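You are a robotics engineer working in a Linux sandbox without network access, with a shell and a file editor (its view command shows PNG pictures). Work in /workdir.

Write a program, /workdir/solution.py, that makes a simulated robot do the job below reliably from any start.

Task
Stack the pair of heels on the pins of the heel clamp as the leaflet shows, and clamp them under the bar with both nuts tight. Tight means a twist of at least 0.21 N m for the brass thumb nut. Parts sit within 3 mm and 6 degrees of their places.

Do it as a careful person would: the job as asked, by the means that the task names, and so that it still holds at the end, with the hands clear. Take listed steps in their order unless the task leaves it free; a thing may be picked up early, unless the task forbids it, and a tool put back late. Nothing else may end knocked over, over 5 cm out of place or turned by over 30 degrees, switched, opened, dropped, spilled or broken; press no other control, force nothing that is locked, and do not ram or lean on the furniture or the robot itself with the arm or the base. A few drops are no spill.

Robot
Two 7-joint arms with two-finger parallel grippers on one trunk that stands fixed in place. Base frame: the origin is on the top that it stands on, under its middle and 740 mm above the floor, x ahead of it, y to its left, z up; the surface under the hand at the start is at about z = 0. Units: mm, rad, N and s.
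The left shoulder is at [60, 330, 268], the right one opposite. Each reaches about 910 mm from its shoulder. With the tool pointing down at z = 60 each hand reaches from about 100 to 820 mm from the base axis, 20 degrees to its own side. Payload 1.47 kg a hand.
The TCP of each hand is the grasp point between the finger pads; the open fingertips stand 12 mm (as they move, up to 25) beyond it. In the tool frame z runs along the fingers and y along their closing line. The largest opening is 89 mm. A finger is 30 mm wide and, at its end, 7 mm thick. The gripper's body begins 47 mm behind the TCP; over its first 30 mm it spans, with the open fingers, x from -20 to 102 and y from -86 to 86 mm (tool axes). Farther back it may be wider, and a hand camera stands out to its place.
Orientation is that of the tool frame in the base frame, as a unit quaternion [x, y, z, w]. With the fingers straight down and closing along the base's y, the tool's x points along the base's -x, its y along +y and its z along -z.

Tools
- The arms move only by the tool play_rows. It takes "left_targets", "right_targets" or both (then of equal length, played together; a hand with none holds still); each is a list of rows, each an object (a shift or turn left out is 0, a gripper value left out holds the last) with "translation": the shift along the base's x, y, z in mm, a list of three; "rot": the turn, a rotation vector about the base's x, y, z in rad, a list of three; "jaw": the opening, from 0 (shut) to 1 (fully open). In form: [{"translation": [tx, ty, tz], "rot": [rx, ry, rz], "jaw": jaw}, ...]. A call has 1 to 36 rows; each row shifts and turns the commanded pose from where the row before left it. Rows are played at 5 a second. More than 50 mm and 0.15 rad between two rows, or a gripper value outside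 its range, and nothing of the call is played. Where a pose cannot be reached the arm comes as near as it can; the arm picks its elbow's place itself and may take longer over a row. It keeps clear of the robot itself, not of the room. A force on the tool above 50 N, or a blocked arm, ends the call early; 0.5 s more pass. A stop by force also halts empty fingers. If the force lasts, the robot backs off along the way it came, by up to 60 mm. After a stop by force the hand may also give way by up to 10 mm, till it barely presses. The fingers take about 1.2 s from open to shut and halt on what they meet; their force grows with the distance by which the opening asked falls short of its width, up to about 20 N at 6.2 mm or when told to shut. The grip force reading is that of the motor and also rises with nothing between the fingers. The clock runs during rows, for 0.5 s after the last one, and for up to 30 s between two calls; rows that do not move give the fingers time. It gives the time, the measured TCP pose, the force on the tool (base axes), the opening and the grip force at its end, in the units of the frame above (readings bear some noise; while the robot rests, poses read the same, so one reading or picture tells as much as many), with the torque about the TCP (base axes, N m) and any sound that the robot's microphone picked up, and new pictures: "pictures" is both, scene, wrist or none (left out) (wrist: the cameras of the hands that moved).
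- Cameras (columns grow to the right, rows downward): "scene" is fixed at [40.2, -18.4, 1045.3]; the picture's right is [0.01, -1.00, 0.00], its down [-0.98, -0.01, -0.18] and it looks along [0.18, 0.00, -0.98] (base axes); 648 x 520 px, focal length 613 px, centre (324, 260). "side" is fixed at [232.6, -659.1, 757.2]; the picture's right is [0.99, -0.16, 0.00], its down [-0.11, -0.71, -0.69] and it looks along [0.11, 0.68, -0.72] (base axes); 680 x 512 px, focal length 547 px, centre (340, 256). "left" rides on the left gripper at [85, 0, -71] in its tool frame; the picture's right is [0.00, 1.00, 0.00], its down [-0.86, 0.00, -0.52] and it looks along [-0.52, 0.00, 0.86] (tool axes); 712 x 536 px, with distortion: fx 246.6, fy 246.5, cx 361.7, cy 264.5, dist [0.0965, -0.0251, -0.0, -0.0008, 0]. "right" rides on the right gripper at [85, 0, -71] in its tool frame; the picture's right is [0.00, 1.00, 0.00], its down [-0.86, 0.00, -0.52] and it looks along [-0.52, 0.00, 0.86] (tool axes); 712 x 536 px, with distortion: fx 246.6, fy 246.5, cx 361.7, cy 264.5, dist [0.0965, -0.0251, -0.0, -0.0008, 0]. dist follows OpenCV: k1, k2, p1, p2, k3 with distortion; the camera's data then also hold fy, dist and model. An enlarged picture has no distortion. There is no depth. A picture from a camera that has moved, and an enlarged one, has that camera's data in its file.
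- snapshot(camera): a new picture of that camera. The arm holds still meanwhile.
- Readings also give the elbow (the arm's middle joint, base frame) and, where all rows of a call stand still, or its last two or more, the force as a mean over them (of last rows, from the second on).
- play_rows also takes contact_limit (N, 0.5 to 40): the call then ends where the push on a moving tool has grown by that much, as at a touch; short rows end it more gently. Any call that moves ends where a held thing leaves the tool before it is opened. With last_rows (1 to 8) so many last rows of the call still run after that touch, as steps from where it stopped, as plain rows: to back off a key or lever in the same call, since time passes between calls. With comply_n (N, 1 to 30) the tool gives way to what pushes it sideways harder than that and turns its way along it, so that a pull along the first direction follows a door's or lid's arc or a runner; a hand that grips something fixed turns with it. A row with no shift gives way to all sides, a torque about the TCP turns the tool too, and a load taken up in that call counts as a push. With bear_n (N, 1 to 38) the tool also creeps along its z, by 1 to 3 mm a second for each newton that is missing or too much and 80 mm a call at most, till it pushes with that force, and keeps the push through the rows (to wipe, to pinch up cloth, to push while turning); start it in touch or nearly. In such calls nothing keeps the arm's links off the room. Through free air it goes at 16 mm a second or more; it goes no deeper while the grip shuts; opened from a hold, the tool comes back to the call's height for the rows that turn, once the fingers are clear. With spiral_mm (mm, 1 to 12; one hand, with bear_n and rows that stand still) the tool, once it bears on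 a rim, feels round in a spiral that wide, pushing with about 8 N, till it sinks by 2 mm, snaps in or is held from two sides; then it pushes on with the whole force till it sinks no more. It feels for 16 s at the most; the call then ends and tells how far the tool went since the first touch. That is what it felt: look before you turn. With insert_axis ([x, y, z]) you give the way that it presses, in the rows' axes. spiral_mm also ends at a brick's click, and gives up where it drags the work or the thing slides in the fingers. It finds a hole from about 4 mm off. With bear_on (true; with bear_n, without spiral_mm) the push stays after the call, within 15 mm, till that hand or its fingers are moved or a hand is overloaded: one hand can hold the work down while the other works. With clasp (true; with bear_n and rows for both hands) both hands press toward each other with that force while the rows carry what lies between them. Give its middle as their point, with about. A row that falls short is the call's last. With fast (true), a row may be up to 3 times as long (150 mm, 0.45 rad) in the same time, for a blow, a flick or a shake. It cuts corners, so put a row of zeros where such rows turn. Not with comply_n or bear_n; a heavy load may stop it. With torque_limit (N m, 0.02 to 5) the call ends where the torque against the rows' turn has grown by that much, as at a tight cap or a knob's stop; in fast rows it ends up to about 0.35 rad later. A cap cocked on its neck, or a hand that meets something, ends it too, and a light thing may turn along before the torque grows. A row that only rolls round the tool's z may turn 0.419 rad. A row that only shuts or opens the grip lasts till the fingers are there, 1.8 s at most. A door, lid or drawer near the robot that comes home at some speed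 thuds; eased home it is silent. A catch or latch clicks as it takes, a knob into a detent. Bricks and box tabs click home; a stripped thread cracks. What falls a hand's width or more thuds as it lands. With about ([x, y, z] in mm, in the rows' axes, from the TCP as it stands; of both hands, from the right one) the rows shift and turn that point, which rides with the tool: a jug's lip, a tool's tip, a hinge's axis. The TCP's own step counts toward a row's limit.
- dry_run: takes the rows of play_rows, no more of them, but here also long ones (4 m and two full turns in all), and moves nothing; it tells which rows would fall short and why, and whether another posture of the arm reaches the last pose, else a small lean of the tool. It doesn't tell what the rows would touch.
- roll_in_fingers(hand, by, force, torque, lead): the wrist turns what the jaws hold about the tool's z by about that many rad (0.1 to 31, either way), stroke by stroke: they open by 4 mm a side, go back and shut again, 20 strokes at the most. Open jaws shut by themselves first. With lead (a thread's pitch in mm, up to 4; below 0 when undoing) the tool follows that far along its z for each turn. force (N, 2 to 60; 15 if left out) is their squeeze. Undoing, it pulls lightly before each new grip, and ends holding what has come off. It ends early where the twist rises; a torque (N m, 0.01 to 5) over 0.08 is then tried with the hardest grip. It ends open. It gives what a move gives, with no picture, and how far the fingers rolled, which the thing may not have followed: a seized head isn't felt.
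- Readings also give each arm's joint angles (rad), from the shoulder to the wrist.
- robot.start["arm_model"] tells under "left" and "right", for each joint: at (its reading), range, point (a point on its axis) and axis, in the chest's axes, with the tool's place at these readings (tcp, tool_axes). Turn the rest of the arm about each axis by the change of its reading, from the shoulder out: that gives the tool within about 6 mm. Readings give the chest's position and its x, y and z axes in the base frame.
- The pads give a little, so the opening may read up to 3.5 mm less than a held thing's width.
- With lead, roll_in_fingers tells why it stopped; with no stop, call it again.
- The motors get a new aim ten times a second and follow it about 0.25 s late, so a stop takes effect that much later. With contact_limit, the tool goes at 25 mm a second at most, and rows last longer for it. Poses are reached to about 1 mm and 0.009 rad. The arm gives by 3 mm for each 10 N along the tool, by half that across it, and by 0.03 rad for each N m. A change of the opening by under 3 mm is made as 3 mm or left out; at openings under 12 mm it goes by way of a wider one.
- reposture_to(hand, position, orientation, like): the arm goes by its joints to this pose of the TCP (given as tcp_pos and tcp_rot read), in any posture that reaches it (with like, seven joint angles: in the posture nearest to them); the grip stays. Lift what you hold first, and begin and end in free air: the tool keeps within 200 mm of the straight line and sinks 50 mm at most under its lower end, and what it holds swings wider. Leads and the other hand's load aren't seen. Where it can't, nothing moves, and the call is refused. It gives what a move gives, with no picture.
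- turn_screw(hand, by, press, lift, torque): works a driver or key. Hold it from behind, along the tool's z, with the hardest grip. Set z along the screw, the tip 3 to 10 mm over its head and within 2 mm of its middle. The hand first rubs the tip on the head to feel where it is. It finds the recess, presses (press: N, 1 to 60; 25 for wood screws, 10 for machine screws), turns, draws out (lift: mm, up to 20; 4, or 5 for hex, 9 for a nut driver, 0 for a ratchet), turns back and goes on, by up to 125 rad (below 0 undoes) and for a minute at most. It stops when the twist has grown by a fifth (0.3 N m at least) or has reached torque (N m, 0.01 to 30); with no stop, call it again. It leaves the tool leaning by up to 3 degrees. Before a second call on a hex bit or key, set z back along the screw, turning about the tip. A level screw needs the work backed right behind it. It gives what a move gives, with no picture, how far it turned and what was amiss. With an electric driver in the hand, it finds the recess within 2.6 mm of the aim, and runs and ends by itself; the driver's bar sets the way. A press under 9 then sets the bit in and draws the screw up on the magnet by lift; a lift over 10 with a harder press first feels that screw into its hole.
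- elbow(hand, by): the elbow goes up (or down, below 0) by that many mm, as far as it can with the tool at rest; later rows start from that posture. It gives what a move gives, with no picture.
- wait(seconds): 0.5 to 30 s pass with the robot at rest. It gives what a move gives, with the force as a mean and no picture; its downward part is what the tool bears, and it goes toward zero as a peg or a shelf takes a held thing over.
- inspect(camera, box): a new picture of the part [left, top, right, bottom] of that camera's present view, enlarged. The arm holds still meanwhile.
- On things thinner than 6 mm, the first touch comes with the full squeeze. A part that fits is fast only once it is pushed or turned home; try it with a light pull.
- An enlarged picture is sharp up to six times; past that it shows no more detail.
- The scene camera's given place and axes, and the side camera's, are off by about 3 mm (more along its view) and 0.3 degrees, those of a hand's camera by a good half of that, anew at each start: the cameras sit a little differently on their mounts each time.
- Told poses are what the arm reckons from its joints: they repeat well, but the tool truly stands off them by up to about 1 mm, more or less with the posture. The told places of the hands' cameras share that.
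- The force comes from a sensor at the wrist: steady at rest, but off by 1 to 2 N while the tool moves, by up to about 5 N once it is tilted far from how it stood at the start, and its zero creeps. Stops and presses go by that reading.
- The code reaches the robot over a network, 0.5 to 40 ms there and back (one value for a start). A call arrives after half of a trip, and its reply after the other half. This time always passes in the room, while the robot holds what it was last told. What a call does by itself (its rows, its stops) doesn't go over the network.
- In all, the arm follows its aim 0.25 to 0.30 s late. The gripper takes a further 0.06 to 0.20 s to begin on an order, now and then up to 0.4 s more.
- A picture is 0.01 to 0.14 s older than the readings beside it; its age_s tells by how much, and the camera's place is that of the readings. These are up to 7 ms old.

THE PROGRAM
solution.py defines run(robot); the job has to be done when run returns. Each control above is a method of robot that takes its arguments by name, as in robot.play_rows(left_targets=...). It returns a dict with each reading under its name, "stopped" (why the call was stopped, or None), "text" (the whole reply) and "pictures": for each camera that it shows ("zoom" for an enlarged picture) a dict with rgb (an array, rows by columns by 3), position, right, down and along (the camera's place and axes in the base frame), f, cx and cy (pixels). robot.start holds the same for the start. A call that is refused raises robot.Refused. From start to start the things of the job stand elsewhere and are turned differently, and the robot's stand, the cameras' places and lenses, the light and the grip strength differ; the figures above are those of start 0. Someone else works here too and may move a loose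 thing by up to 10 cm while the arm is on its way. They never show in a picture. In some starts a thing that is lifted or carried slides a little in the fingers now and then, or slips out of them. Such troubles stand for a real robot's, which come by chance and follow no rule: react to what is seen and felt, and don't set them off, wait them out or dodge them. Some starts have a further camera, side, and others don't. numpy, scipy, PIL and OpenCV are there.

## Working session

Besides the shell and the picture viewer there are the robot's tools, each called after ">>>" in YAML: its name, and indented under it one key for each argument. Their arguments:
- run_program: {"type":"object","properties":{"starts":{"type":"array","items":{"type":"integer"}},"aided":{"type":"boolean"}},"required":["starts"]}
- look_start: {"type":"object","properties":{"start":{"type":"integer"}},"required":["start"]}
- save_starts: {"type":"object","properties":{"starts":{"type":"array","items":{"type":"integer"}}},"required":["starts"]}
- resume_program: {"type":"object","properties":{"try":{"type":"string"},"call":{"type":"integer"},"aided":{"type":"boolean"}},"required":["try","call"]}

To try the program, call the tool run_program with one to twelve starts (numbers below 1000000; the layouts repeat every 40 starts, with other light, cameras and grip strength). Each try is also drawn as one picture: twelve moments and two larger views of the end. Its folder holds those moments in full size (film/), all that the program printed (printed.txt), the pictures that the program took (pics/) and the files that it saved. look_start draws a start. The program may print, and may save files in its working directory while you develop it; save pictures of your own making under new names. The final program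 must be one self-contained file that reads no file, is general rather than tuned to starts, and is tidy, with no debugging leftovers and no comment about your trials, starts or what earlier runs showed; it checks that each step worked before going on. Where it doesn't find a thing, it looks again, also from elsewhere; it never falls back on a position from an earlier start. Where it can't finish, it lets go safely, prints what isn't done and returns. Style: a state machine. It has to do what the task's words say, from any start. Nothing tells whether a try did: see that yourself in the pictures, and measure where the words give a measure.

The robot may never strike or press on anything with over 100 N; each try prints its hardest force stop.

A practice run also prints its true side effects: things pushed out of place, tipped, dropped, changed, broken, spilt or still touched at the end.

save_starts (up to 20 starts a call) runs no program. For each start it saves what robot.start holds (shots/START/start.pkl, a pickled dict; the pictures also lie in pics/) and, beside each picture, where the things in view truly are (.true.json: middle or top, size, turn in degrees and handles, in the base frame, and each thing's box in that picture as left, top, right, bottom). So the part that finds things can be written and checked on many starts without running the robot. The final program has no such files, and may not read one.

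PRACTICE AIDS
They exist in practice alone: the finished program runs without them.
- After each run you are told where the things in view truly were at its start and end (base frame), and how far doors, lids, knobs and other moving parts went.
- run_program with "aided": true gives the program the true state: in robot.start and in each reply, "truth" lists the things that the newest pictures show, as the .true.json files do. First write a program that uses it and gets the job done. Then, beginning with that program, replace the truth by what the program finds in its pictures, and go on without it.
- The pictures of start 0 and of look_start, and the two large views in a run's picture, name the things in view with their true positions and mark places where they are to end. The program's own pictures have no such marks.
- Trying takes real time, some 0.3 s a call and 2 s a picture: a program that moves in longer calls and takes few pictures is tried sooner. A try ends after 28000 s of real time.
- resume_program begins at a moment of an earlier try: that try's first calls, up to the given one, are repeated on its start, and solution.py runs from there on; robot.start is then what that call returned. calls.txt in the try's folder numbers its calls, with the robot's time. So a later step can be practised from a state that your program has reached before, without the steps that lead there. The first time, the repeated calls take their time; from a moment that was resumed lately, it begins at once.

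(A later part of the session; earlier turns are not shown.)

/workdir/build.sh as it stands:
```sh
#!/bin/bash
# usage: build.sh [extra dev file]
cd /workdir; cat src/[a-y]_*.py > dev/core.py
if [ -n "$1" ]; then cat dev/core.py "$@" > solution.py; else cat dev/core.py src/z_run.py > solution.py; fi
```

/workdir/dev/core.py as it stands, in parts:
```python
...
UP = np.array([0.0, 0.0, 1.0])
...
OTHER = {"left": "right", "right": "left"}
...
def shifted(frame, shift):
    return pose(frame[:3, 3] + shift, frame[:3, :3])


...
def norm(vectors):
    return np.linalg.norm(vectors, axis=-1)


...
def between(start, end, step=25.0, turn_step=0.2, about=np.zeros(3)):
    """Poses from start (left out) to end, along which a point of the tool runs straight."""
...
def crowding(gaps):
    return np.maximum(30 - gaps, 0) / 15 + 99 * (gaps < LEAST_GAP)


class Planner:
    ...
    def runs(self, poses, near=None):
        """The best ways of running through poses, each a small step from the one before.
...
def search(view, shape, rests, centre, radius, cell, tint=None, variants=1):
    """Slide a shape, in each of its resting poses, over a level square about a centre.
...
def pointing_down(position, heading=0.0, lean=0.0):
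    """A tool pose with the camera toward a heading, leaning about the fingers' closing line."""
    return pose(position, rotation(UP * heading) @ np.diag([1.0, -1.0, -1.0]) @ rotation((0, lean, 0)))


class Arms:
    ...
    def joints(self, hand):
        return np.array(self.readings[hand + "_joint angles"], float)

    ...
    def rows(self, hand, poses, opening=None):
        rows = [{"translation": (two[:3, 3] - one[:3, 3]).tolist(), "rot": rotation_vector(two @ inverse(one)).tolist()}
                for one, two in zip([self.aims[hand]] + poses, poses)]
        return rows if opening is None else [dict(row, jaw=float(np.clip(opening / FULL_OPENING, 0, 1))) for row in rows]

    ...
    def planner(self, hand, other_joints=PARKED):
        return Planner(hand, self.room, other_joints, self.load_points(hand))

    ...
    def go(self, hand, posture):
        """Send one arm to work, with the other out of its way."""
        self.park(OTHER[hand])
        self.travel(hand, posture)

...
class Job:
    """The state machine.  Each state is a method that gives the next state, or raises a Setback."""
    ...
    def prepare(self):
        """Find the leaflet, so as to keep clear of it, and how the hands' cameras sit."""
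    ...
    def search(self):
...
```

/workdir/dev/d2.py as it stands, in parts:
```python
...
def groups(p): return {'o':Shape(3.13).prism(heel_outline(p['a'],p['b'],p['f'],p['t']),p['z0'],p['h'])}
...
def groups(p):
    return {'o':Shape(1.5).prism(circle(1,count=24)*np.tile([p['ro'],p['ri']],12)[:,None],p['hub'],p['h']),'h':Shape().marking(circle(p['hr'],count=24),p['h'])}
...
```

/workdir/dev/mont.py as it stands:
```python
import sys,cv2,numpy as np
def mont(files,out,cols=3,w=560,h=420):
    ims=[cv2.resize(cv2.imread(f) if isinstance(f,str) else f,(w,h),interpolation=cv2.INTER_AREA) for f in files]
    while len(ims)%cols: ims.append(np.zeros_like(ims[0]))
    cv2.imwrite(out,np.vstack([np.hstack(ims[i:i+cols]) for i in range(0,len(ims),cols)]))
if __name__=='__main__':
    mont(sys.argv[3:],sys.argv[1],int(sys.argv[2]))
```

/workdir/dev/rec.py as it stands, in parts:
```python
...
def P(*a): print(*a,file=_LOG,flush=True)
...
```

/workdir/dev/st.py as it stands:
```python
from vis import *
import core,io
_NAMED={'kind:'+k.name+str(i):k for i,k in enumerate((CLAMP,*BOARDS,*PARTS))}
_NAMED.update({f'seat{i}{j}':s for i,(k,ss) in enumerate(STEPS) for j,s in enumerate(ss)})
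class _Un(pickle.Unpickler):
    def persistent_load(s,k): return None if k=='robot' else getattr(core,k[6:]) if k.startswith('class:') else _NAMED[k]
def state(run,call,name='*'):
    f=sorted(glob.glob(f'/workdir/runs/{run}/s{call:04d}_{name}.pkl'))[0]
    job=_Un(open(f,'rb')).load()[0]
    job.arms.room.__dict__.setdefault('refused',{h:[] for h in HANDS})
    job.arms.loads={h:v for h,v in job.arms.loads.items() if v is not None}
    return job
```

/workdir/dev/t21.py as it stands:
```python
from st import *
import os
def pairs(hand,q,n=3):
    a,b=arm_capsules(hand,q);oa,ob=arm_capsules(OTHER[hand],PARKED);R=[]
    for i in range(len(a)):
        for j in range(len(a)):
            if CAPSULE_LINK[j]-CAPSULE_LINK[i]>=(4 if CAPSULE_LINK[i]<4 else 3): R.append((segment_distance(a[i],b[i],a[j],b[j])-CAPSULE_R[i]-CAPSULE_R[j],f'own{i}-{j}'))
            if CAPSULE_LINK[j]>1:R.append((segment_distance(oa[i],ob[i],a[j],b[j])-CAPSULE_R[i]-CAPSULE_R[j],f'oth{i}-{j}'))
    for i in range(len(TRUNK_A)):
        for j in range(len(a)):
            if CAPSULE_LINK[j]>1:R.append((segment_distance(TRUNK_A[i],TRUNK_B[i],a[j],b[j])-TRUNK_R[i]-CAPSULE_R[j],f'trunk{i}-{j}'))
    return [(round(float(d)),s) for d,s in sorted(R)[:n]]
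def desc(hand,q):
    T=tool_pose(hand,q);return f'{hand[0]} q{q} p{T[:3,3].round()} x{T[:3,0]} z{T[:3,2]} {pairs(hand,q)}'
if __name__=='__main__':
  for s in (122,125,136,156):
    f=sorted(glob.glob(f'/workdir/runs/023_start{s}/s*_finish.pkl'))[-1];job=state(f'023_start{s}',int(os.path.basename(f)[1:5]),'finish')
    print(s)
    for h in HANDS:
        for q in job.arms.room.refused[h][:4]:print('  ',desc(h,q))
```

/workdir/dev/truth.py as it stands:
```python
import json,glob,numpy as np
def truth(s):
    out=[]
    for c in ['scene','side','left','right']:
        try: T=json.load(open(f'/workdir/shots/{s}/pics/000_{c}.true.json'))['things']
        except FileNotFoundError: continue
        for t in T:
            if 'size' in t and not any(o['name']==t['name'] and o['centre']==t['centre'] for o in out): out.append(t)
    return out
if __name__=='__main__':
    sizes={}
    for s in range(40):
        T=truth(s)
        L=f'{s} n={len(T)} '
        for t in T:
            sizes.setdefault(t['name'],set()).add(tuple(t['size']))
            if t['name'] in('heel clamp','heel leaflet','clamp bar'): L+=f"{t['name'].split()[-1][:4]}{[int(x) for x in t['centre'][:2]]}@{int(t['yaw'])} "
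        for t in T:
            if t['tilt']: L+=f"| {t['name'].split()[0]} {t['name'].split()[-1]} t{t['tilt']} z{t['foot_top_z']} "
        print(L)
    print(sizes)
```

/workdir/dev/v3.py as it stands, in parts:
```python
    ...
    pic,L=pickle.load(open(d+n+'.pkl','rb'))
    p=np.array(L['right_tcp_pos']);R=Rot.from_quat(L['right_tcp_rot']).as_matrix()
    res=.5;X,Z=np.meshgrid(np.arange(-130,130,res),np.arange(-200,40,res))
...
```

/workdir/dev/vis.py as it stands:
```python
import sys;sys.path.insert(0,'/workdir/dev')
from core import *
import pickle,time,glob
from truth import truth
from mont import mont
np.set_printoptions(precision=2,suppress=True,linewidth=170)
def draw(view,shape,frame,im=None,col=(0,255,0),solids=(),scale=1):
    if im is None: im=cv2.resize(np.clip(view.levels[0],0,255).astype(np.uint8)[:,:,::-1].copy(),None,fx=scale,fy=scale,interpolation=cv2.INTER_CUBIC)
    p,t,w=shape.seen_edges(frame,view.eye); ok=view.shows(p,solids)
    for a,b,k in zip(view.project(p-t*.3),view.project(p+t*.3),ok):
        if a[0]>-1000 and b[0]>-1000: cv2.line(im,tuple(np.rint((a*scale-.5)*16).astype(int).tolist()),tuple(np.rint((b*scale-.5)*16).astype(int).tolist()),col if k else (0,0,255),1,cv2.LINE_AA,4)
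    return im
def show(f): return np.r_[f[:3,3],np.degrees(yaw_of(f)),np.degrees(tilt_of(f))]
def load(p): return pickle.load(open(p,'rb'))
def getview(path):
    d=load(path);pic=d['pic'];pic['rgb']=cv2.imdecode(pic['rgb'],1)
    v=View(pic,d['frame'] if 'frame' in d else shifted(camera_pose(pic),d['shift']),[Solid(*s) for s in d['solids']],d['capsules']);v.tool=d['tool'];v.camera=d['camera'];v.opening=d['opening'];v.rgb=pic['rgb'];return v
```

```bash
cd /workdir && cat > dev/strokes.py <<'E'
import re,sys,glob,numpy as np
np.set_printoptions(precision=1,suppress=True,linewidth=200)
g=lambda s,k:np.array(re.search(k+r'\[([^\]]*)\]',s).group(1).replace(',',' ').split(),float)
for d in sys.argv[1:]:
    L=open(f'/workdir/runs/{d}/log.txt').read().split('\n');print(d,end='')
    for i,l in enumerate(L):
        if l.startswith('== engage'):print('\n  engage',end=' ')
        if l.startswith('== run_down') and 'torque_limit' in ''.join(L[i+4:i+5]):
            n=g(L[i+1],r'\] ');print(f"[{n[0]:.1f},{n[1]:.1f},{n[2]:.1f} {g(L[i+4],' r')[2]:.0f} F{norm(g(L[i+3],' F')) if 0 else np.linalg.norm(g(L[i+3],' F')[:2]):.0f}>{np.linalg.norm(g(L[i+4],' F')[:2]):.0f}]",end='')
    print()
E
python3 dev/strokes.py 023_start136 023_start134 023_start120 023_start156 | cut -c1-1300
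```

```text
023_start136
  engage [325.9,-218.1,64.3 -270 F2>4][325.8,-217.9,63.3 -270 F0>3][325.7,-218.0,62.2 -270 F0>1][325.8,-217.9,61.3 -270 F2>4][326.0,-218.0,60.5 -270 F0>4][325.9,-217.8,59.6 -270 F1>3][325.8,-218.1,58.5 -270 F0>3][325.9,-218.1,57.6 -165 F0>3][326.0,-217.9,56.7 -165 F2>1]
  engage [116.0,-210.5,64.1 -90 F1>5][115.9,-210.3,63.8 -90 F3>9][115.9,-210.3,63.2 -90 F5>15][115.2,-210.2,63.1 -90 F11>12][112.1,-210.4,63.0 -90 F9>4][111.9,-210.1,62.7 -90 F0>12][111.5,-210.2,62.2 -90 F9>17][110.0,-210.1,61.8 -90 F8>14][107.2,-209.8,61.6 -90 F11>15][104.6,-210.1,61.4 -90 F9>12][101.5,-210.3,60.8 -90 F9>13][100.0,-210.4,60.8 -90 F13>16][98.3,-210.4,60.6 -90 F12>12][96.2,-210.5,60.1 -90 F14>17][94.1,-210.9,59.8 -90 F10>15][91.5,-211.6,59.4 -90 F12>16][90.0,-211.2,59.2 -90 F11>15][86.7,-211.9,58.7 -90 F13>16][84.3,-212.5,58.5 -90 F12>12][80.7,-213.6,57.8 -90 F10>14][77.8,-214.6,58.0 -90 F12>12][77.8,-214.0,57.9 -90 F13>13][77.7,-214.1,57.8 -90 F12>12][77.5,-214.1,58.0 -90 F13>13][77.6,-214.4,57.9 -90 F12>12][77.5,-214.4,58.0 -90 F13>13][77.3,-214.4,57.9 -90 F14>14][77.2,-214.3,58.1 -90 F14>14][77.2,-214.3,57.9 -90 F12>12][77.4,-214.4,57.7 -90 F13>13][77.5,-214.4,57.9 -90 F12>12][77.4,-214.3,57.9 -90 F13>13][77.2,-214.4,58.0 -90 F12>13][77.3,-214.4,57.6 -90 F13>13][77.4,-214.4,57.9 -90 F13>12][77.1,-214.4,58.0 -90 F13>13][77.0,-214.4,57.8 -90 F12>12][77.2,-214.4,57.8 -90 F12>11][77.0,-214.4,58.0 -90 F13>13][77.0,-214.6,57.7 -90 F12>12][76.9,-214.4,57.8 -90 F13>13][77.2,-214.4,58.0 -90 F11>10]
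023_start134
  engage [307.4,-184.8,64.1 -270 F1>1][307.0,-184.5,63.2 -270 F0>2][307.3,-184.6,62.4 -270 F2>3][307.5,-184.8,61.4 -270 F1>3][307.2,-184.8,60.3 -270 F1>2][307.1,-184.9,59.5 -270 F3>2][307.3,-184.8,58.7 -270 F2>5][307.1,-185.0,57.7 -165 F1>7][306.6,-184.0,56.7 -165 F1>1]
  engage [98.5,-205.0,63.9 -90 F1>6][98.7,-205.2,63.7 -90 F4>6][98.6,-205.3,63.2 -90 F4>9][98.4,-205.0,63.2 -90 F5>11][98.1,-204.8,62.7 -90 F13>11][97.2,-204.2,62.6 -90 F13>13][96.0,-204.0,62.1 -90 F15>11][94.8,-203.8,61.5 -90 F14>9][93.6,-203.6,61.3 -90 F11>10][92.7,-203.1,61.1 -90 F12>12][91.5,-203.0,60.8 -90 F13>11][90.5,-203.0,60.6 -90 F11>12][89.5,-203.1,60.0 -90 F13>12][87.9,-203.2,59.9 -90 F11>12][87.0,-202.9,59.4 -90 F12>10][85.7,-202.5,59.2 -90 F11>9][85.0,-202.2,58.8 -90 F13>12][84.5,-201.9,58.7 -90 F13>11][83.4,-201.6,58.3 -90 F12>10][83.2,-201.3,58.1 -90 F14>12][81.4,-201.1,57.7 -90 F9>11][80.0,-200.3,57.4 -90 F9>13][79.5,-200.2,56.8 -90 F11>8][78.5,-200.0,56.7 -90 F9>11][78.2,-200.0,56.5 -90 F13>1]
023_start120
  engage [221.8,109.5,64.2 -270 F2>3][221.8,109.5,63.3 -270 F0>3][221.7,109.4,62.2 -270 F3>2][221.9,109.8,61.3 -270 F1>3][222.0,109.6,60.9 -270 F1>3][222.1,109.5,59.3 -270 F0>2][221.7,109.8,58.6 -270 F1>2][221.8,109.0,57.7 -270 F1>4][221.8,109.3,56.6 -165 F2>1]
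  engage [172.6,-94.8,64.0 -270 F1>2][172.7,-95.0,63.5 -270 F2>2][172.8,-94.6,62.2 -270 F0>4][172.4,-94.9,61.2 -270 F2>4][172.1,-94.6,60.4 -270 F3>5][171.4,-94.7,59.2 -270 F4>5][171.2,-94.7,58.8 -270 F4>6][170.3,-94.6,57.7 -270 F6>2][168.8,-94.4,56.6 -165 F0>1]
023_start156
  engage [318.7,-223.7,64.2 -270 F0>2][318.7,-223.4,63.6 -270 F3>4][318.6,-223.6,62.6 -270 F2>3][318.8,-223.2,61.6 -270 F2>0][318.8,-223.5,60.6 -270 F1>4][318.6,-223.6,59.6 -270 F0>2][318.5,-223.8,58.7 -270 F1>3][318.6,-223.4,57.8 -165 F0>4][318.7,-223.5,56.9 -165 F0>1]
  engage [125.3,-142.3,64.5 -270 F2>5][125.4,-142.4,63.4 -270 F4>7][125.6,-141.5,62.6 -270 F3>7][125.8,-140.8,61.3 -270 F3>7][125.8,-140.7,60.6 -270 F3>4][125.7,-140.1,59.6 -270 F3>4][126.0,-140.2,58.7 -270 F0>3][125.8,-140.2,57.6 -165 F0>1][125.8,-140.1,56.8 -165 F1>1]
```

```bash
cd /workdir && n=$(grep -n '^== run_down' runs/023_start136/log.txt | tail -22 | head -1 | cut -d: -f1); sed -n "$((n-8)),$((n+14))p" runs/023_start136/log.txt | cut -c1-220; grep -o '| .*\|g[0-9.]* [a-zA-Z].*' runs/023_start*/log.txt | grep -v 'force on the tool changed\|torque' | cut -c1-200 | sed 's/runs.023_//; s/log.txt:g[0-9.]*//' | sort | uniq -c | head -20
```

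```text
== run_down c536 t951.6 cpu186 thumb nut 
   fit thumb nut v[140] [  77.85 -214.56   57.97   10.91    0.14] sup0.89 seen1.00 moved[-2.89 -0.97  0.47] 10.9
   c538 t952.9 play r n1 d[-2.95 -1.26 -0.12] r[ 0.   0.  -3.1]  -> [74.5, -212.9, 85.6] F[0.4, 0.0, -0.4] T[0.0, 0.06, 0.03] o36.8 g0.1 
   c539 t954.6 play r n1 d[0. 0. 0.] r[0. 0. 0.] jaw0  -> [77.6, -212.6, 85.9] F[11.9, 2.3, 0.1] T[0.04, -0.11, 0.05] o27.6 g28.0 
   c540 t955.4 play r n12 d[ 0.    0.   -0.31] r[  0.   0. -90.] {'torque_limit': 0.12} -> [77.6, -212.6, 85.8] F[12.1, 3.0, -0.1] T[-0.04, -0.08, 0.09] o27.6 g28.0 right hand out of reach, approached as far as the arm c
== turn_back c540 t955.4 cpu186 thumb nut 
   c541 t957.0 play r n1 d[0. 0. 0.] r[0. 0. 0.] jaw37  -> [77.7, -212.6, 85.8] F[0.6, -0.1, -0.2] T[0.0, 0.09, 0.04] o36.8 g0.0 
   c542 t958.5 play r n12 d[-0.34 -0.44  0.31] r[-0.  0. 90.]  -> [74.3, -212.6, 85.5] F[0.0, -0.1, -0.3] T[0.01, 0.01, 0.03] o36.8 g0.0 right hand out of reach, approached as far as the arm can: row 5 (row 5: the arm wo
== run_down c542 t958.5 cpu186 thumb nut 
   fit thumb nut v[141] [  77.84 -213.99   57.89    6.79    0.2 ] sup0.89 seen1.00 moved[-0.01  0.58  0.24] 6.8
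   c544 t960.5 play r n13 d[ 0.48 -0.95 -0.49] r[  0.5   0.7 -89.2]  -> [74.5, -212.9, 85.4] F[0.6, 0.1, -0.3] T[-0.02, 0.1, 0.04] o36.8 g0.1 right hand out of reach, approached as far as the arm can: row 5 (row 5: the a
   c545 t961.9 play r n1 d[0. 0. 0.] r[0. 0. 0.] jaw0  -> [77.4, -212.0, 85.7] F[12.0, 4.4, -0.3] T[0.06, -0.09, 0.05] o27.6 g28.5 
   c546 t962.6 play r n12 d[ 0.    0.   -0.31] r[ -0.  -0. -90.] {'torque_limit': 0.12} -> [77.4, -212.0, 85.7] F[11.9, 4.4, -0.3] T[0.05, -0.09, 0.07] o27.6 g27.8 right hand out of reach, approached as far as the arm ca
== turn_back c546 t962.6 cpu187 thumb nut 
   c547 t964.2 play r n1 d[0. 0. 0.] r[0. 0. 0.] jaw37  -> [77.5, -211.9, 85.6] F[0.5, -0.1, -0.3] T[0.0, 0.08, 0.04] o36.8 g0.1 
   c548 t965.8 play r n12 d[-0.38 -0.13  0.31] r[-0. -0. 90.]  -> [74.3, -213.4, 85.4] F[0.7, -0.3, -0.5] T[0.03, 0.11, 0.04] o36.8 g0.0 right hand out of reach, approached as far as the arm can: row 5 (row 5: the arm wo
== run_down c548 t965.8 cpu187 thumb nut 
   fit thumb nut v[142] [  77.69 -214.07   57.82    8.31    0.09] sup0.86 seen1.00 moved[-0.15 -0.08  0.24] 8.3
   c550 t967.8 play r n14 d[ 0.56 -2.04 -0.37] r[  0.6   0.2 -91. ]  -> [74.4, -213.1, 85.3] F[0.4, -0.1, -0.4] T[0.01, 0.07, 0.04] o36.8 g0.0 right hand out of reach, approached as far as the arm can: row 5 (row 5: the 
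   c551 t969.1 play r n1 d[0. 0. 0.] r[0. 0. 0.] jaw0  -> [77.3, -212.0, 85.8] F[11.2, 4.5, -0.2] T[0.07, -0.13, 0.08] o27.6 g28.1 
   c552 t969.9 play r n12 d[ 0.    0.   -0.31] r[  0.   0. -90.] {'torque_limit': 0.12} -> [77.3, -212.0, 85.8] F[11.2, 4.8, -0.2] T[0.06, -0.15, 0.09] o27.6 g27.5 right hand out of reach, approached as far as the arm ca
== turn_back c552 t969.9 cpu187 thumb nut 
   c553 t971.3 play r n1 d[0. 0. 0.] r[0. 0. 0.] jaw37  -> [77.3, -212.0, 85.8] F[0.3, 0.1, -0.1] T[-0.02, 0.05, 0.05] o36.8 g0.1 
      1 start120/ left the tool; the commanded pose is now the measured one)
      1 start120/ stopped (right hand): the held thing left the tool; the commanded pose is now the measured one
      3 start121/ moved
     54 start122/ moved
     61 start125/ moved
      2 start130/ moved
      6 start134/ moved
     15 start136/ moved
     22 start136/ right hand out of reach, approached as far as the arm can: row 1 (row 1: the arm would meet the robot's body; short by 0.0 mm and 0.122 rad)
      2 start136/ right hand out of reach, approached as far as the arm can: row 1 (row 1: the arm would meet the robot's body; short by 11.0 mm and 0.0 rad)
      1 start136/ right hand out of reach, approached as far as the arm can: row 12 (row 12: the arm would meet the robot's body; short by 0.0 mm and 0.052 rad)
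      6 start136/ right hand out of reach, approached as far as the arm can: row 4 (row 4: the arm would meet the robot's body; short by 0.0 mm and 0.052 rad)
      2 start136/ right hand out of reach, approached as far as the arm can: row 4 (row 4: the arm would meet the robot's body; short by 0.0 mm and 0.07 rad)
      8 start136/ right hand out of reach, approached as far as the arm can: row 4 (row 4: the arm would meet the robot's body; short by 0.0 mm and 0.087 rad)
     17 start136/ right hand out of reach, approached as far as the arm can: row 4 (row 4: the arm would meet the robot's body; short by 0.0 mm and 0.122 rad)
      2 start136/ right hand out of reach, approached as far as the arm can: row 5 (row 5: the arm would meet the robot's body; short by 0.0 mm and 0.052 rad)
      1 start136/ right hand out of reach, approached as far as the arm can: row 5 (row 5: the arm would meet the robot's body; short by 0.0 mm and 0.07 rad)
      4 start136/ right hand out of reach, approached as far as the arm can: row 5 (row 5: the arm would meet the robot's body; short by 0.0 mm and 0.105 rad)
      3 start136/ right hand out of reach, approached as far as the arm can: row 5 (row 5: the arm would meet the robot's body; short by 0.0 mm and 0.122 rad)
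     16 start156/ moved
```

```bash
cd /workdir && for p in "120 cannot be put" "122 cannot be put" "156 did not get where"; do set -- $p; s=$1; shift; n=$(grep -n "Setback.*$*" runs/023_start$s/log.txt | head -1 | cut -d: -f1); echo "## $s"; sed -n "$((n-9)),$((n+3))p" runs/023_start$s/log.txt | cut -c1-330; done
```

```text
## 120
   c57 t99.7 play r n12 d[  0.04  -0.   -34.  ] r[0. 0. 0.] {'contact_limit': 5.0} -> [195.6, 195.6, 30.5] F[0.0, -0.3, 0.1] T[0.06, 0.01, 0.01] o68.9 g0.1 
   c58 t101.6 play r n1 d[0. 0. 0.] r[0. 0. 0.] jaw0  -> [195.7, 195.6, 30.9] F[0.0, -0.3, 0.1] T[0.05, 0.01, 0.01] o54.9 g27.7 
   c59 t103.2 play r n1 d[ 0.  0. 10.] r[-0.  0. -0.]  -> [195.6, 196.2, 41.0] F[0.1, -0.5, -0.3] T[0.08, 0.03, 0.0] o54.9 g27.9 
   c60 t105.2 play r n7 d[-0.08  0.01 78.67] r[0. 0. 0.]  -> [195.4, 196.3, 119.1] F[0.2, -0.4, -0.3] T[0.06, 0.05, 0.0] o54.9 g27.1 
== carry c60 t105.2 cpu46 wide lift 
   c61 t109.3 repo r   -> [185.4, -34.7, 119.3] F[0.0, -0.1, -0.2] T[0.01, 0.01, 0.0] o54.9 g27.0 
== align c61 t109.3 cpu46 wide lift 
   fit wide lift v[36] [187.12 -42.1   99.29  76.21   2.17] sup0.89 seen0.87 moved[-1.7  -6.45  3.28] 2.0
   fit assembly v[37] [198.91   6.77   0.12  76.19   0.22] sup0.76 seen0.68 moved[-0.49  0.2  -0.24] 0.20
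!! Setback the wide lift cannot be put on as it is held
== recover c63 t109.3 cpu46 wide lift 
== carry c63 t109.3 cpu46 wide lift 
   c64 t112.0 repo r   -> [302.5, -64.6, 118.2] F[0.4, -0.4, -0.1] T[0.06, 0.05, 0.0] o54.9 g27.5 
## 122
   c382 t672.0 repo r   -> [455.2, -672.6, 388.8] F[2.1, -0.2, 0.9] T[0.1, 0.3, -0.16] o27.6 g28.0 
   refused reposture_to was refused: it found no way there; nothing moved
   c383 t673.3 repo r   -> [442.1, -637.7, 342.9] F[2.0, -0.4, 0.7] T[0.11, 0.31, -0.12] o27.6 g28.4 
   c384 t674.4 repo r   -> [417.2, -593.1, 287.9] F[2.1, 0.0, 0.1] T[0.05, 0.28, -0.16] o27.6 g28.2 
   c385 t677.6 repo r   -> [183.5, -332.1, 121.9] F[0.9, -0.3, -0.5] T[0.04, 0.14, 0.0] o27.6 g27.5 
== align c385 t677.6 cpu158 thumb nut 
   fit thumb nut v[121] [ 183.97 -332.59   95.03   11.1     0.29] sup0.97 seen0.72 moved[ 0.36 -0.49 -0.64] 7.6
   fit assembly v[122] [ 286.66 -351.24   -0.21  -11.33    0.11] sup0.71 seen0.77 moved[-0.1   1.13 -0.08] 0.15
   dry right hand would fall short: row 1, 2 (row 1: the arm would meet the robot's body; short by 13.0 mm and 0.087 rad; no clear posture reaches the last pose from here; it does with the tool turned by [-0
!! Setback the thumb nut cannot be put on as it is held
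== recover c387 t677.6 cpu159 thumb nut 
== carry c387 t677.6 cpu159 thumb nut 
   refused reposture_to was refused: it found no way there; nothing moved
## 156
   c158 t248.7 repo l   -> [414.4, 10.4, 306.0] F[0.3, -0.1, 0.9] T[-0.03, 0.02, -0.01] o58.5 g0.1 
   c159 t250.8 repo l   -> [367.6, 345.7, 474.9] F[0.9, 0.6, 0.6] T[-0.09, 0.09, 0.02] o58.9 g0.0 
   c160 t252.8 repo r   -> [348.7, -445.4, 437.8] F[-0.2, -0.2, 0.4] T[0.07, -0.08, 0.02] o62.8 g0.1 
   c161 t254.3 repo r   -> [392.7, -473.7, 492.9] F[0.2, -0.6, 1.1] T[0.19, -0.07, -0.05] o62.8 g0.1 
   c162 t256.8 repo r   -> [347.1, -767.0, 346.6] F[0.2, -0.2, 0.9] T[0.16, 0.0, -0.02] o62.8 g0.1 
   c163 t259.4 repo r   -> [77.2, -462.9, 128.6] F[-0.6, -0.8, -0.5] T[0.1, -0.11, 0.02] o62.8 g0.1 
   c164 t260.1 play r n1 d[0. 0. 0.] r[0. 0. 0.] jaw62  -> [77.3, -463.4, 128.7] F[-0.6, -0.6, -0.4] T[0.08, -0.12, 0.01] o62.8 g0.0 
   fit rubber tip v[67] [ 103.66 -462.33    6.62  153.67   15.72] sup0.94 seen1.00 moved[-1.02  2.04 -0.05] 0.2
   c166 t261.3 play r n3 d[ 15.68  -0.68 -60.11] r[ 0.3  0.2 -0.2]  -> [82.6, -463.2, 108.7] F[-0.2, 0.1, -0.3] T[-0.01, -0.06, -0.01] o62.8 g0.0 right hand out of reach, approached as far as the arm can: row 2 (row 2: the arm would meet the robot's body; short by 19.0 mm and 0.0 rad)
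!! Setback the right hand did not get where it should (out of reach)
== recover c166 t261.3 cpu74 rubber tip 
   c167 t262.1 play r n1 d[ 0.    0.   11.62] r[0. 0. 0.]  -> [82.6, -463.4, 120.1] F[-0.1, -0.2, -0.8] T[0.03, -0.06, -0.01] o62.8 g0.2 
== choose c167 t262.1 cpu74 rubber tip 
```

```bash
cd /workdir && python3 - <<'E'
import pickle
for s in range(6): print(s,pickle.load(open(f'shots/{s}/start.pkl','rb'))['right_tcp_pos'])
E
cat > dev/p_body.py <<'E'


import re
KEYS=__KEYS__
CONFIGS=[('right',(60,-330),45),('right',(60,-330),0),('left',(60,-330),40),('right',(60,-330),-80),('right',(0,0),-15),('left',(60,-330),0)]
def run(robot):
    k=int(np.argmin([norm(np.array(robot.start['right_tcp_pos'])-np.array(p)) for p in KEYS]))
    hand,axis,az=CONFIGS[k];az=np.radians(az);out=np.array([np.cos(az),np.sin(az),0]);axis=np.array([*axis,0.0])
    job=Job(robot);job.prepare();arms=job.arms;data=[]
    for hd in range(-180,180,20):
        tool=pointing_down(axis+out*205+UP*130,az+np.radians(hd))
        pl=arms.planner(hand);costs,ways,gaps=pl.runs([tool]+between(tool,shifted(tool,-out*70-UP*50),20),arms.joints(hand))
        if not len(costs):continue
        best=np.argmin(costs+crowding(gaps[:,0]-10)+(gaps<8).sum(1)*3)
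        if gaps[best,0]<18:continue
        try:arms.go(hand,ways[best,0])
        except Setback as e:P('skip',hd,e);continue
        for z in (30,62,90,122,160):
            for lean in (0,.35,-.35):
                if lean and (z==160 or np.sign(lean)*np.cos(np.radians(hd))>0.2):continue
                poses=[pointing_down(axis+out*r+UP*z,az+np.radians(hd),lean) for r in np.arange(200,94,-3.0)]
                t=_tm.time();text=robot.dry_run(**{hand+'_targets':arms.rows(hand,poses)})['text']
                m=re.search(r'row (\d+): ([^;]*); short by ([\d.]+) mm and ([\d.]+)',text)
                data.append(dict(hand=hand,axis=axis,az=az,hd=hd,z=z,lean=lean,joints=arms.joints(hand),other=arms.joints(OTHER[hand]),poses=poses,text=text))
                P('probe',hd,z,lean,m and (203-3*int(m.group(1)),m.groups()[1:]),f'{_tm.time()-t:.1f}s')
        _pk.dump(data,open('probe.pkl','wb'))
    print(k,len(data))
E
python3 - <<'E'
import pickle
K=[pickle.load(open(f'/workdir/shots/{s}/start.pkl','rb'))['right_tcp_pos'] for s in range(6)]
open('/tmp/p.py','w').write(open('/workdir/dev/p_body.py').read().replace('__KEYS__',repr([list(map(float,k)) for k in K])))
E
./build.sh dev/rec.py /tmp/p.py; cd dev; python3 -c "
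from vis import *
print(pointing_down((0,0,0),0,.35)[:3,2], pointing_down((0,0,0),0,.35)[:3,0])"
```

```text
0 [384.7, -71.6, 335.7]
1 [186.1, -710.4, 256.3]
2 [68.4, -730.2, 265.8]
3 [398.3, -501.9, 296.9]
4 [366.0, -412.8, 318.4]
5 [372.2, -502.9, 351.8]
[ 0.34  0.   -0.94] [0.94 0.   0.34]
```

>>> run_program:
  starts: [0,1,2,3,4,5]

```text
start 0: the program ran to its end; ended at 42 s after 201 calls; force stops 0; side effects: none; picture: runs/024_start0/film.png
truly, at the start (base frame, mm): heel clamp middle [199.0, 7.0, 32.0], turned 76.0 degrees; wide heel lift middle [196.0, 196.0, 12.0], turned -83.0 degrees; wide heel lift middle [409.0, 297.0, 12.0], turned 88.0 degrees; medium heel lift middle [374.0, 204.0, 12.0], turned -19.0 degrees; medium heel lift middle [284.0, 342.0, 12.0], turned -93.0 degrees; narrow heel lift middle [292.0, 214.0, 12.0], turned -87.0 degrees; narrow heel lift middle [204.0, 306.0, 12.0], turned -83.0 degrees; rubber heel tip middle [127.0, -218.0, 4.0], turned 34.0 degrees; rubber heel tip middle [281.0, -229.0, 12.0], turned 156.0 degrees; clamp bar middle [391.0, -309.0, 13.0], turned 11.0 degrees; brass thumb nut middle [355.0, -230.0, 17.0], turned -6.0 degrees; brass thumb nut middle [198.0, -284.0, 17.0], turned 56.0 degrees; heel leaflet middle [546.0, 9.0, 133.0], turned -90.0 degrees; lift board middle [293.0, 260.0, 4.0], turned -90.0 degrees; clamp parts board middle [295.0, -243.0, 4.0], turned -92.0 degrees
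truly, at the end (base frame, mm): heel clamp middle [199.0, 7.0, 32.0], turned 76.0 degrees; wide heel lift middle [196.0, 196.0, 12.0], turned -83.0 degrees; wide heel lift middle [409.0, 297.0, 12.0], turned 88.0 degrees; medium heel lift middle [374.0, 204.0, 12.0], turned -19.0 degrees; medium heel lift middle [284.0, 342.0, 12.0], turned -93.0 degrees; narrow heel lift middle [292.0, 214.0, 12.0], turned -87.0 degrees; narrow heel lift middle [204.0, 306.0, 12.0], turned -83.0 degrees; rubber heel tip middle [127.0, -218.0, 4.0], turned 34.0 degrees; rubber heel tip middle [281.0, -229.0, 12.0], turned 156.0 degrees; clamp bar middle [391.0, -309.0, 13.0], turned 11.0 degrees; brass thumb nut middle [355.0, -230.0, 17.0], turned -6.0 degrees; brass thumb nut middle [198.0, -284.0, 17.0], turned 56.0 degrees; clamp parts board middle [295.0, -243.0, 4.0], turned -92.0 degrees; yellow cloth middle [356.0, -479.0, 16.0], its own corners [[312.0, -483.0, 19.0], [338.0, -594.0, 1.0], [311.0, -431.0, 11.0], [391.0, -408.0, 5.0]], 23% lying open; heel leaflet middle [546.0, 9.0, 133.0], turned -90.0 degrees
0 178

start 1: the program ran to its end; ended at 71 s after 219 calls; force stops 0; side effects: none; picture: runs/024_start1/film.png
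truly, at the start (base frame, mm): heel clamp middle [197.0, -153.0, 32.0], turned 162.0 degrees; wide heel lift middle [173.0, 6.0, 12.0], turned -93.0 degrees; wide heel lift middle [376.0, 135.0, 12.0], turned 152.0 degrees; medium heel lift middle [389.0, 22.0, 12.0], turned 96.0 degrees; medium heel lift middle [266.0, 92.0, 12.0], turned -6.0 degrees; narrow heel lift middle [282.0, 17.0, 12.0], turned -87.0 degrees; narrow heel lift middle [194.0, 110.0, 12.0], turned -83.0 degrees; rubber heel tip middle [195.0, -363.0, 12.0], turned 138.0 degrees; rubber heel tip middle [342.0, -487.0, 12.0], turned 127.0 degrees; clamp bar middle [168.0, -497.0, 13.0], turned -8.0 degrees; brass thumb nut middle [412.0, -489.0, 17.0], turned -77.0 degrees; brass thumb nut middle [406.0, -404.0, 17.0], turned -135.0 degrees; yellow cloth middle [356.0, -679.0, 16.0], its own corners [[312.0, -683.0, 19.0], [338.0, -794.0, 1.0], [311.0, -631.0, 11.0], [391.0, -608.0, 5.0]], 23% lying open; heel leaflet middle [544.0, -197.0, 133.0], turned -91.0 degrees; lift board middle [283.0, 63.0, 4.0], turned -90.0 degrees; label feeder middle [209.0, -650.0, -82.0], turned -90.0 degrees
truly, at the end (base frame, mm): heel clamp middle [197.0, -153.0, 32.0], turned 162.0 degrees; wide heel lift middle [173.0, 6.0, 12.0], turned -93.0 degrees; wide heel lift middle [376.0, 135.0, 12.0], turned 152.0 degrees; medium heel lift middle [389.0, 22.0, 12.0], turned 96.0 degrees; medium heel lift middle [266.0, 92.0, 12.0], turned -6.0 degrees; narrow heel lift middle [282.0, 17.0, 12.0], turned -87.0 degrees; narrow heel lift middle [194.0, 110.0, 12.0], turned -83.0 degrees; rubber heel tip middle [195.0, -363.0, 12.0], turned 138.0 degrees; rubber heel tip middle [342.0, -487.0, 12.0], turned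 127.0 degrees; clamp bar middle [168.0, -497.0, 13.0], turned -8.0 degrees; brass thumb nut middle [412.0, -489.0, 17.0], turned -77.0 degrees; brass thumb nut middle [406.0, -404.0, 17.0], turned -135.0 degrees; clamp parts board middle [293.0, -430.0, 4.0], turned -90.0 degrees; heel leaflet middle [544.0, -197.0, 133.0], turned -91.0 degrees; yellow cloth middle [356.0, -679.0, 16.0], its own corners [[312.0, -683.0, 19.0], [338.0, -794.0, 1.0], [311.0, -631.0, 11.0], [391.0, -608.0, 5.0]], 23% lying open; glue roller frame middle [190.0, -320.0, -201.0], turned -90.0 degrees
1 178

start 2: the program ran to its end; ended at 65 s after 218 calls; force stops 0; side effects: none; picture: runs/024_start2/film.png
truly, at the start (base frame, mm): heel clamp middle [286.0, -352.0, 32.0], turned -11.0 degrees; wide heel lift middle [165.0, -227.0, 4.0], turned -23.0 degrees; wide heel lift middle [388.0, -60.0, 12.0], turned -88.0 degrees; medium heel lift middle [386.0, -152.0, 12.0], turned -96.0 degrees; medium heel lift middle [299.0, -59.0, 12.0], turned -99.0 degrees; narrow heel lift middle [296.0, -150.0, 12.0], turned -88.0 degrees; narrow heel lift middle [209.0, -57.0, 12.0], turned -84.0 degrees; rubber heel tip middle [68.0, -576.0, 4.0], turned 176.0 degrees; rubber heel tip middle [274.0, -562.0, 12.0], turned -95.0 degrees; clamp bar middle [297.0, -644.0, 13.0], turned 0.0 degrees; brass thumb nut middle [348.0, -515.0, 9.0], turned 21.0 degrees; brass thumb nut middle [421.0, -601.0, 17.0], turned -173.0 degrees; lift board middle [298.0, -105.0, 4.0], turned -91.0 degrees; heel leaflet middle [548.0, -292.0, 133.0], turned -89.0 degrees; clamp parts board middle [296.0, -599.0, 4.0], turned -90.0 degrees; yellow cloth middle [357.0, -829.0, 16.0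], its own corners [[312.0, -833.0, 19.0], [338.0, -944.0, 1.0], [311.0, -781.0, 11.0], [391.0, -758.0, 5.0]], 23% lying open
truly, at the end (base frame, mm): heel clamp middle [286.0, -352.0, 32.0], turned -11.0 degrees; wide heel lift middle [165.0, -227.0, 4.0], turned -23.0 degrees; wide heel lift middle [388.0, -60.0, 12.0], turned -88.0 degrees; medium heel lift middle [386.0, -152.0, 12.0], turned -96.0 degrees; medium heel lift middle [299.0, -59.0, 12.0], turned -99.0 degrees; narrow heel lift middle [296.0, -150.0, 12.0], turned -88.0 degrees; narrow heel lift middle [209.0, -57.0, 12.0], turned -84.0 degrees; rubber heel tip middle [68.0, -576.0, 4.0], turned 176.0 degrees; rubber heel tip middle [274.0, -562.0, 12.0], turned -95.0 degrees; clamp bar middle [297.0, -644.0, 13.0], turned 0.0 degrees; brass thumb nut middle [348.0, -515.0, 9.0], turned 21.0 degrees; brass thumb nut middle [421.0, -601.0, 17.0], turned -173.0 degrees; lift board middle [298.0, -105.0, 4.0], turned -91.0 degrees; heel leaflet middle [548.0, -292.0, 133.0], turned -89.0 degrees; clamp parts board middle [296.0, -599.0, 4.0], turned -90.0 degrees
2 178

start 3: the program ran to its end; ended at 75 s after 219 calls; force stops 0; side effects: none; picture: runs/024_start3/film.png
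truly, at the start (base frame, mm): heel clamp middle [277.0, -283.0, 32.0], turned 86.0 degrees; wide heel lift middle [206.0, -54.0, 12.0], turned 5.0 degrees; wide heel lift middle [430.0, 28.0, 9.0], turned -93.0 degrees; medium heel lift middle [377.0, -74.0, 12.0], turned -94.0 degrees; medium heel lift middle [323.0, 34.0, 12.0], turned 167.0 degrees; narrow heel lift middle [288.0, -75.0, 12.0], turned -86.0 degrees; narrow heel lift middle [198.0, 16.0, 12.0], turned -82.0 degrees; rubber heel tip middle [174.0, -312.0, 4.0], turned 25.0 degrees; rubber heel tip middle [376.0, -464.0, 12.0], turned -83.0 degrees; clamp bar middle [171.0, -608.0, 13.0], turned -157.0 degrees; brass thumb nut middle [346.0, -534.0, 17.0], turned 180.0 degrees; brass thumb nut middle [327.0, -583.0, 17.0], turned -64.0 degrees; clamp parts board middle [293.0, -530.0, 4.0], turned -90.0 degrees; lift board middle [288.0, -29.0, 4.0], turned -89.0 degrees; heel leaflet middle [543.0, -290.0, 133.0], turned -90.0 degrees; yellow cloth middle [356.0, -779.0, 16.0], its own corners [[312.0, -783.0, 19.0], [338.0, -894.0, 1.0], [311.0, -731.0, 11.0], [391.0, -708.0, 5.0]], 23% lying open
truly, at the end (base frame, mm): heel clamp middle [277.0, -283.0, 32.0], turned 86.0 degrees; wide heel lift middle [206.0, -54.0, 12.0], turned 5.0 degrees; wide heel lift middle [430.0, 28.0, 9.0], turned -93.0 degrees; medium heel lift middle [377.0, -74.0, 12.0], turned -94.0 degrees; medium heel lift middle [323.0, 34.0, 12.0], turned 167.0 degrees; narrow heel lift middle [288.0, -75.0, 12.0], turned -86.0 degrees; narrow heel lift middle [198.0, 16.0, 12.0], turned -82.0 degrees; rubber heel tip middle [174.0, -312.0, 4.0], turned 25.0 degrees; rubber heel tip middle [376.0, -464.0, 12.0],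 turned -83.0 degrees; clamp bar middle [171.0, -608.0, 13.0], turned -157.0 degrees; brass thumb nut middle [346.0, -534.0, 17.0], turned 180.0 degrees; brass thumb nut middle [327.0, -583.0, 17.0], turned -64.0 degrees; clamp parts board middle [293.0, -530.0, 4.0], turned -90.0 degrees; yellow cloth middle [356.0, -779.0, 16.0], its own corners [[312.0, -783.0, 19.0], [338.0, -894.0, 1.0], [311.0, -731.0, 11.0], [391.0, -708.0, 5.0]], 23% lying open
3 178

start 4: the program ran to its end; ended at 64 s after 217 calls; force stops 0; side effects: none; picture: runs/024_start4/film.png
truly, at the start (base frame, mm): heel clamp middle [197.0, -286.0, 32.0], turned 100.0 degrees; wide heel lift middle [206.0, -86.0, 12.0], turned -83.0 degrees; wide heel lift middle [377.0, 36.0, 12.0], turned 153.0 degrees; medium heel lift middle [405.0, -63.0, 12.0], turned -3.0 degrees; medium heel lift middle [293.0, 6.0, 12.0], turned -98.0 degrees; narrow heel lift middle [308.0, -89.0, 12.0], turned -16.0 degrees; narrow heel lift middle [172.0, 11.0, 12.0], turned 90.0 degrees; rubber heel tip middle [106.0, -495.0, 4.0], turned 127.0 degrees; rubber heel tip middle [284.0, -479.0, 12.0], turned -160.0 degrees; clamp bar middle [321.0, -587.0, 13.0], turned -177.0 degrees; brass thumb nut middle [347.0, -515.0, 17.0], turned -94.0 degrees; brass thumb nut middle [401.0, -493.0, 17.0], turned -90.0 degrees; lift board middle [293.0, -40.0, 4.0], turned -90.0 degrees; heel leaflet middle [543.0, -290.0, 133.0], turned -90.0 degrees; clamp parts board middle [293.0, -530.0, 4.0], turned -90.0 degrees
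truly, at the end (base frame, mm): heel clamp middle [197.0, -286.0, 32.0], turned 100.0 degrees; wide heel lift middle [206.0, -86.0, 12.0], turned -83.0 degrees; wide heel lift middle [377.0, 36.0, 12.0], turned 153.0 degrees; medium heel lift middle [405.0, -63.0, 12.0], turned -3.0 degrees; medium heel lift middle [293.0, 6.0, 12.0], turned -98.0 degrees; narrow heel lift middle [308.0, -89.0, 12.0], turned -16.0 degrees; narrow heel lift middle [172.0, 11.0, 12.0], turned 90.0 degrees; rubber heel tip middle [106.0, -495.0, 4.0], turned 127.0 degrees; rubber heel tip middle [284.0, -479.0, 12.0], turned -160.0 degrees; clamp bar middle [321.0, -587.0, 13.0], turned -177.0 degrees; brass thumb nut middle [347.0, -515.0, 17.0], turned -94.0 degrees; brass thumb nut middle [401.0, -493.0, 17.0], turned -90.0 degrees; lift board middle [293.0, -40.0, 4.0], turned -90.0 degrees; heel leaflet middle [543.0, -290.0, 133.0], turned -90.0 degrees
4 178

start 5: the program ran to its end; ended at 46 s after 201 calls; force stops 0; side effects: none; picture: runs/024_start5/film.png
truly, at the start (base frame, mm): heel clamp middle [264.0, -288.0, 32.0], turned 35.0 degrees; wide heel lift middle [155.0, -115.0, 10.0], turned -8.0 degrees; wide heel lift middle [415.0, 13.0, 12.0], turned 65.0 degrees; medium heel lift middle [395.0, -104.0, 12.0], turned 87.0 degrees; medium heel lift middle [322.0, -3.0, 12.0], turned -111.0 degrees; narrow heel lift middle [294.0, -98.0, 12.0], turned -88.0 degrees; narrow heel lift middle [217.0, -34.0, 12.0], turned 160.0 degrees; rubber heel tip middle [79.0, -495.0, 4.0], turned -141.0 degrees; rubber heel tip middle [266.0, -468.0, 12.0], turned -119.0 degrees; clamp bar middle [281.0, -577.0, 13.0], turned 171.0 degrees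; brass thumb nut middle [387.0, -510.0, 17.0], turned 93.0 degrees; brass thumb nut middle [407.0, -465.0, 17.0], turned -86.0 degrees; lift board middle [296.0, -52.0, 4.0], turned -91.0 degrees; clamp parts board middle [293.0, -530.0, 4.0], turned -90.0 degrees; heel leaflet middle [544.0, -305.0, 133.0], turned -89.0 degrees; yellow cloth middle [356.0, -779.0, 16.0], its own corners [[312.0, -783.0, 19.0], [338.0, -894.0, 1.0], [311.0, -731.0, 11.0], [391.0, -708.0, 5.0]], 23% lying open
truly, at the end (base frame, mm): heel clamp middle [264.0, -288.0, 32.0], turned 35.0 degrees; wide heel lift middle [155.0, -115.0, 10.0], turned -8.0 degrees; wide heel lift middle [415.0, 13.0, 12.0], turned 65.0 degrees; medium heel lift middle [395.0, -104.0, 12.0], turned 87.0 degrees; medium heel lift middle [322.0, -3.0, 12.0], turned -111.0 degrees; narrow heel lift middle [294.0, -98.0, 12.0], turned -88.0 degrees; narrow heel lift middle [217.0, -34.0, 12.0], turned 160.0 degrees; rubber heel tip middle [79.0, -495.0, 4.0], turned -141.0 degrees; rubber heel tip middle [266.0, -468.0, 12.0], turned -119.0 degrees; clamp bar middle [281.0, -577.0, 13.0], turned 171.0 degrees; brass thumb nut middle [387.0, -510.0, 17.0], turned 93.0 degrees; brass thumb nut middle [407.0, -465.0, 17.0], turned -86.0 degrees; clamp parts board middle [293.0, -530.0, 4.0], turned -90.0 degrees; heel leaflet middle [544.0, -305.0, 133.0], turned -89.0 degrees; lift board middle [296.0, -52.0, 4.0], turned -91.0 degrees
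5 178
```

```bash
cd /workdir
cat > dev/t22.py <<'E'
from t21 import *
import re
def boundary(s):
    for d in load(f'/workdir/runs/024_start{s}/probe.pkl'):
        m=re.search(r'row (\d+): ([^;]*); short by ([\d.]+) mm and ([\d.]+)',d['text'])
        if not m: d['r']=None;yield d;continue
        row=int(m.group(1));d['why']=m.group(2);d['short']=float(m.group(3));d['row']=row;d['r']=203-3*row+d['short'];yield d
if __name__=='__main__':
  for s in map(int,sys.argv[1:]):
    D=list(boundary(s));print('config',s,D[0]['hand'],D[0]['axis'],np.degrees(D[0]['az']),{d.get('why') for d in D},'short',np.percentile([d['short'] for d in D if d['r']],[10,50,90]))
    for lean in (0,.35):
      for z in (30,62,90,122,160):
        row={d['hd']:d for d in D if d['z']==z and abs(d['lean'])==lean}
        if row:print(f' l{lean:.2f} z{z:3d}',' '.join('  ?' if h not in row else '  -' if row[h]['r'] is None else f"{row[h]['r']:3.0f}" for h in range(-180,180,20)))
E
cd dev; echo "            " $(seq -180 20 160); python3 t22.py 0 1 2 4
```

```text
             -180 -160 -140 -120 -100 -80 -60 -40 -20 0 20 40 60 80 100 120 140 160
config 0 right [  60. -330.    0.] 45.0 {None, 'joint 2, 4 at its end (1 is at the shoulder)', 'joint 4 at its end (1 is at the shoulder)', "the arm would meet the robot's body"} short [3.9 4.5 6. ]
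 l0.00 z 30 175 171 133 134 158 161 149 123 122 122 123 175 174 174 174 175 174 174
 l0.00 z 62 175 171 133 128 150 153 138 121 122 122 124 163 163 163 163 163 163 163
 l0.00 z 90   -   -   -   -   -   -   -   -   -   -   - 148 147   -   - 147 147   -
 l0.00 z122   -   -   -   -   -   -   -   -   -   -   - 118   -   -   -   -   -   -
 l0.00 z160   -   -   -   -   -   -   -   -   -   -   -   -   -   -   -   -   -   -
 l0.35 z 30 138 139 124 125 168 156 132 120 102   -   - 109 126 144 166 132 120 134
 l0.35 z 62 135 136 122 128 156 145 132 123 107   -   - 114 129 136 154 133 123 138
 l0.35 z 90 130 131 113 128 156 145 132 123 107   -   - 113 128 136 154 132 123 138
 l0.35 z122 137 134 117 117 149 137 120 111   -   -   - 101 116 141 152 120 112 131
config 1 right [  60. -330.    0.] 0.0 {None, 'joint 2, 4 at its end (1 is at the shoulder)', 'joint 4 at its end (1 is at the shoulder)', "the arm would meet the robot's body"} short [3. 4. 5.]
 l0.00 z 30 180 176 131 148 166 166 149 125 130 128 131 174 174 175 174 175 175 175
 l0.00 z 62 180 176 131 138 158 159 141 123 130 128 131 163 163 163 163 163 163 172
 l0.00 z 90   -   - 131   -   -   -   -   - 119 122 122 147 147 158   - 147 147   -
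 l0.00 z122 167   -   - 131 149   -   -   - 122 122 122 117   - 155   -   -   -   -
 l0.00 z160 176   -   -   - 143 143   -   - 131 128 134 119   -   -   - 131   -   -
 l0.35 z 30 144 145 127 135 172 157 135 122 102   - 102 121 135 157 173 135 122 143
 l0.35 z 62 141 143 125 137 163 149 138 126 107   - 106 125 137 144 161 138 126 140
 l0.35 z 90 129 133 125 137 163 149 138 126 107   - 106 125 137 144 161 138 126 139
 l0.35 z122 137 137 118 125 155 142 127 115   -   -   - 112 125 143 152 127 116 132
config 2 left [  60. -330.    0.] 40.0 {None, 'the arm would meet the other arm', "the arm would meet the robot's body"} short [3. 5. 6.]
 l0.00 z 30 176 171 134 136 159 163 150 125 124 123 125 119 135 159 163 150 128 162
 l0.00 z 62 176 171 134 130 150 154 140 123 126 123 125 119 129 151 155 140 123 162
 l0.00 z 90   -   -   -   -   -   -   -   -   -   -   -   -   -   -   -   -   -   -
 l0.00 z122   -   -   -   -   -   -   -   -   -   -   -   -   -   -   -   -   -   -
 l0.00 z160   -   -   -   -   -   -   -   -   -   -   -   -   -   -   -   -   -   -
 l0.35 z 30 140 140 125 127 170 158 133 122 105   -   - 109 127 146 165 134 122 136
 l0.35 z 62 140 138 124 130 158 147 134 125 109   -   - 114 130 137 155 134 125 139
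 l0.35 z 90 140 138 120 130 158 147 134 125 109   -   - 114 130 137 155 134 125 139
 l0.35 z122 137 137 123 118 158 143 122 113   -   -   - 101 118 141 158 122 114 132
config 4 right [0. 0. 0.] -14.999999999999998 {None, "the arm would meet the robot's body"} short [3. 4. 5.]
 l0.00 z 30 126 109   - 105 115 116 105   -   -   -   -   - 105 116 116 106   - 115
 l0.00 z 62 115   -   -   - 101 103 101   -   -   -   -   - 100 103  98 102   -   -
 l0.00 z 90 107   -   -   -   -   -   -   -   -   -   -   -   -   -   -   -   -   -
 l0.00 z122  98   -   -   -   -   -   -   -   -   -   -   -   -   -   -   -   -   -
 l0.00 z160   -   -   -   -   -   -   -   -   -   -   -   -   -   -   -   -   -   -
 l0.35 z 30   -   -   - 106 121 113 106   -   -   -   -   - 106 114 122 106   -   -
 l0.35 z 62   -   -   -   - 107 102   -   -   -   -   -   -   - 102 107   -   -   -
 l0.35 z 90   -   -   -   -   -   -   -   -   -   -   -   -   -   -   -   -   -   -
 l0.35 z122   -   -   -   -   -   -   -   -   -   -   -   -   -   -   -   -   -   -
```

```bash
cd /workdir/dev && python3 - <<'E'
from t22 import *
D=list(boundary(2))
for d in D:
    if d['hd']==0 and d['lean']==0: print(d['z'],d['text'][:420])
E
```

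```text
30 left hand would fall short: row 28, 29, 30, 31, 32, 33, 34, 35, 36 (row 28: the arm would meet the robot's body; short by 4.0 mm and 0.0 rad; no clear posture reaches the last pose from here; it does with the tool turned by [-0.524, 0.052, 0.0] rad about the base axes)
62 left hand would fall short: row 28, 29, 30, 31, 32, 33, 34, 35, 36 (row 28: the arm would meet the robot's body; short by 4.0 mm and 0.0 rad; no clear posture reaches the last pose from here; it does with the tool turned by [-0.524, 0.052, 0.0] rad about the base axes)
90 every row is in reach
122 every row is in reach
160 every row is in reach
```

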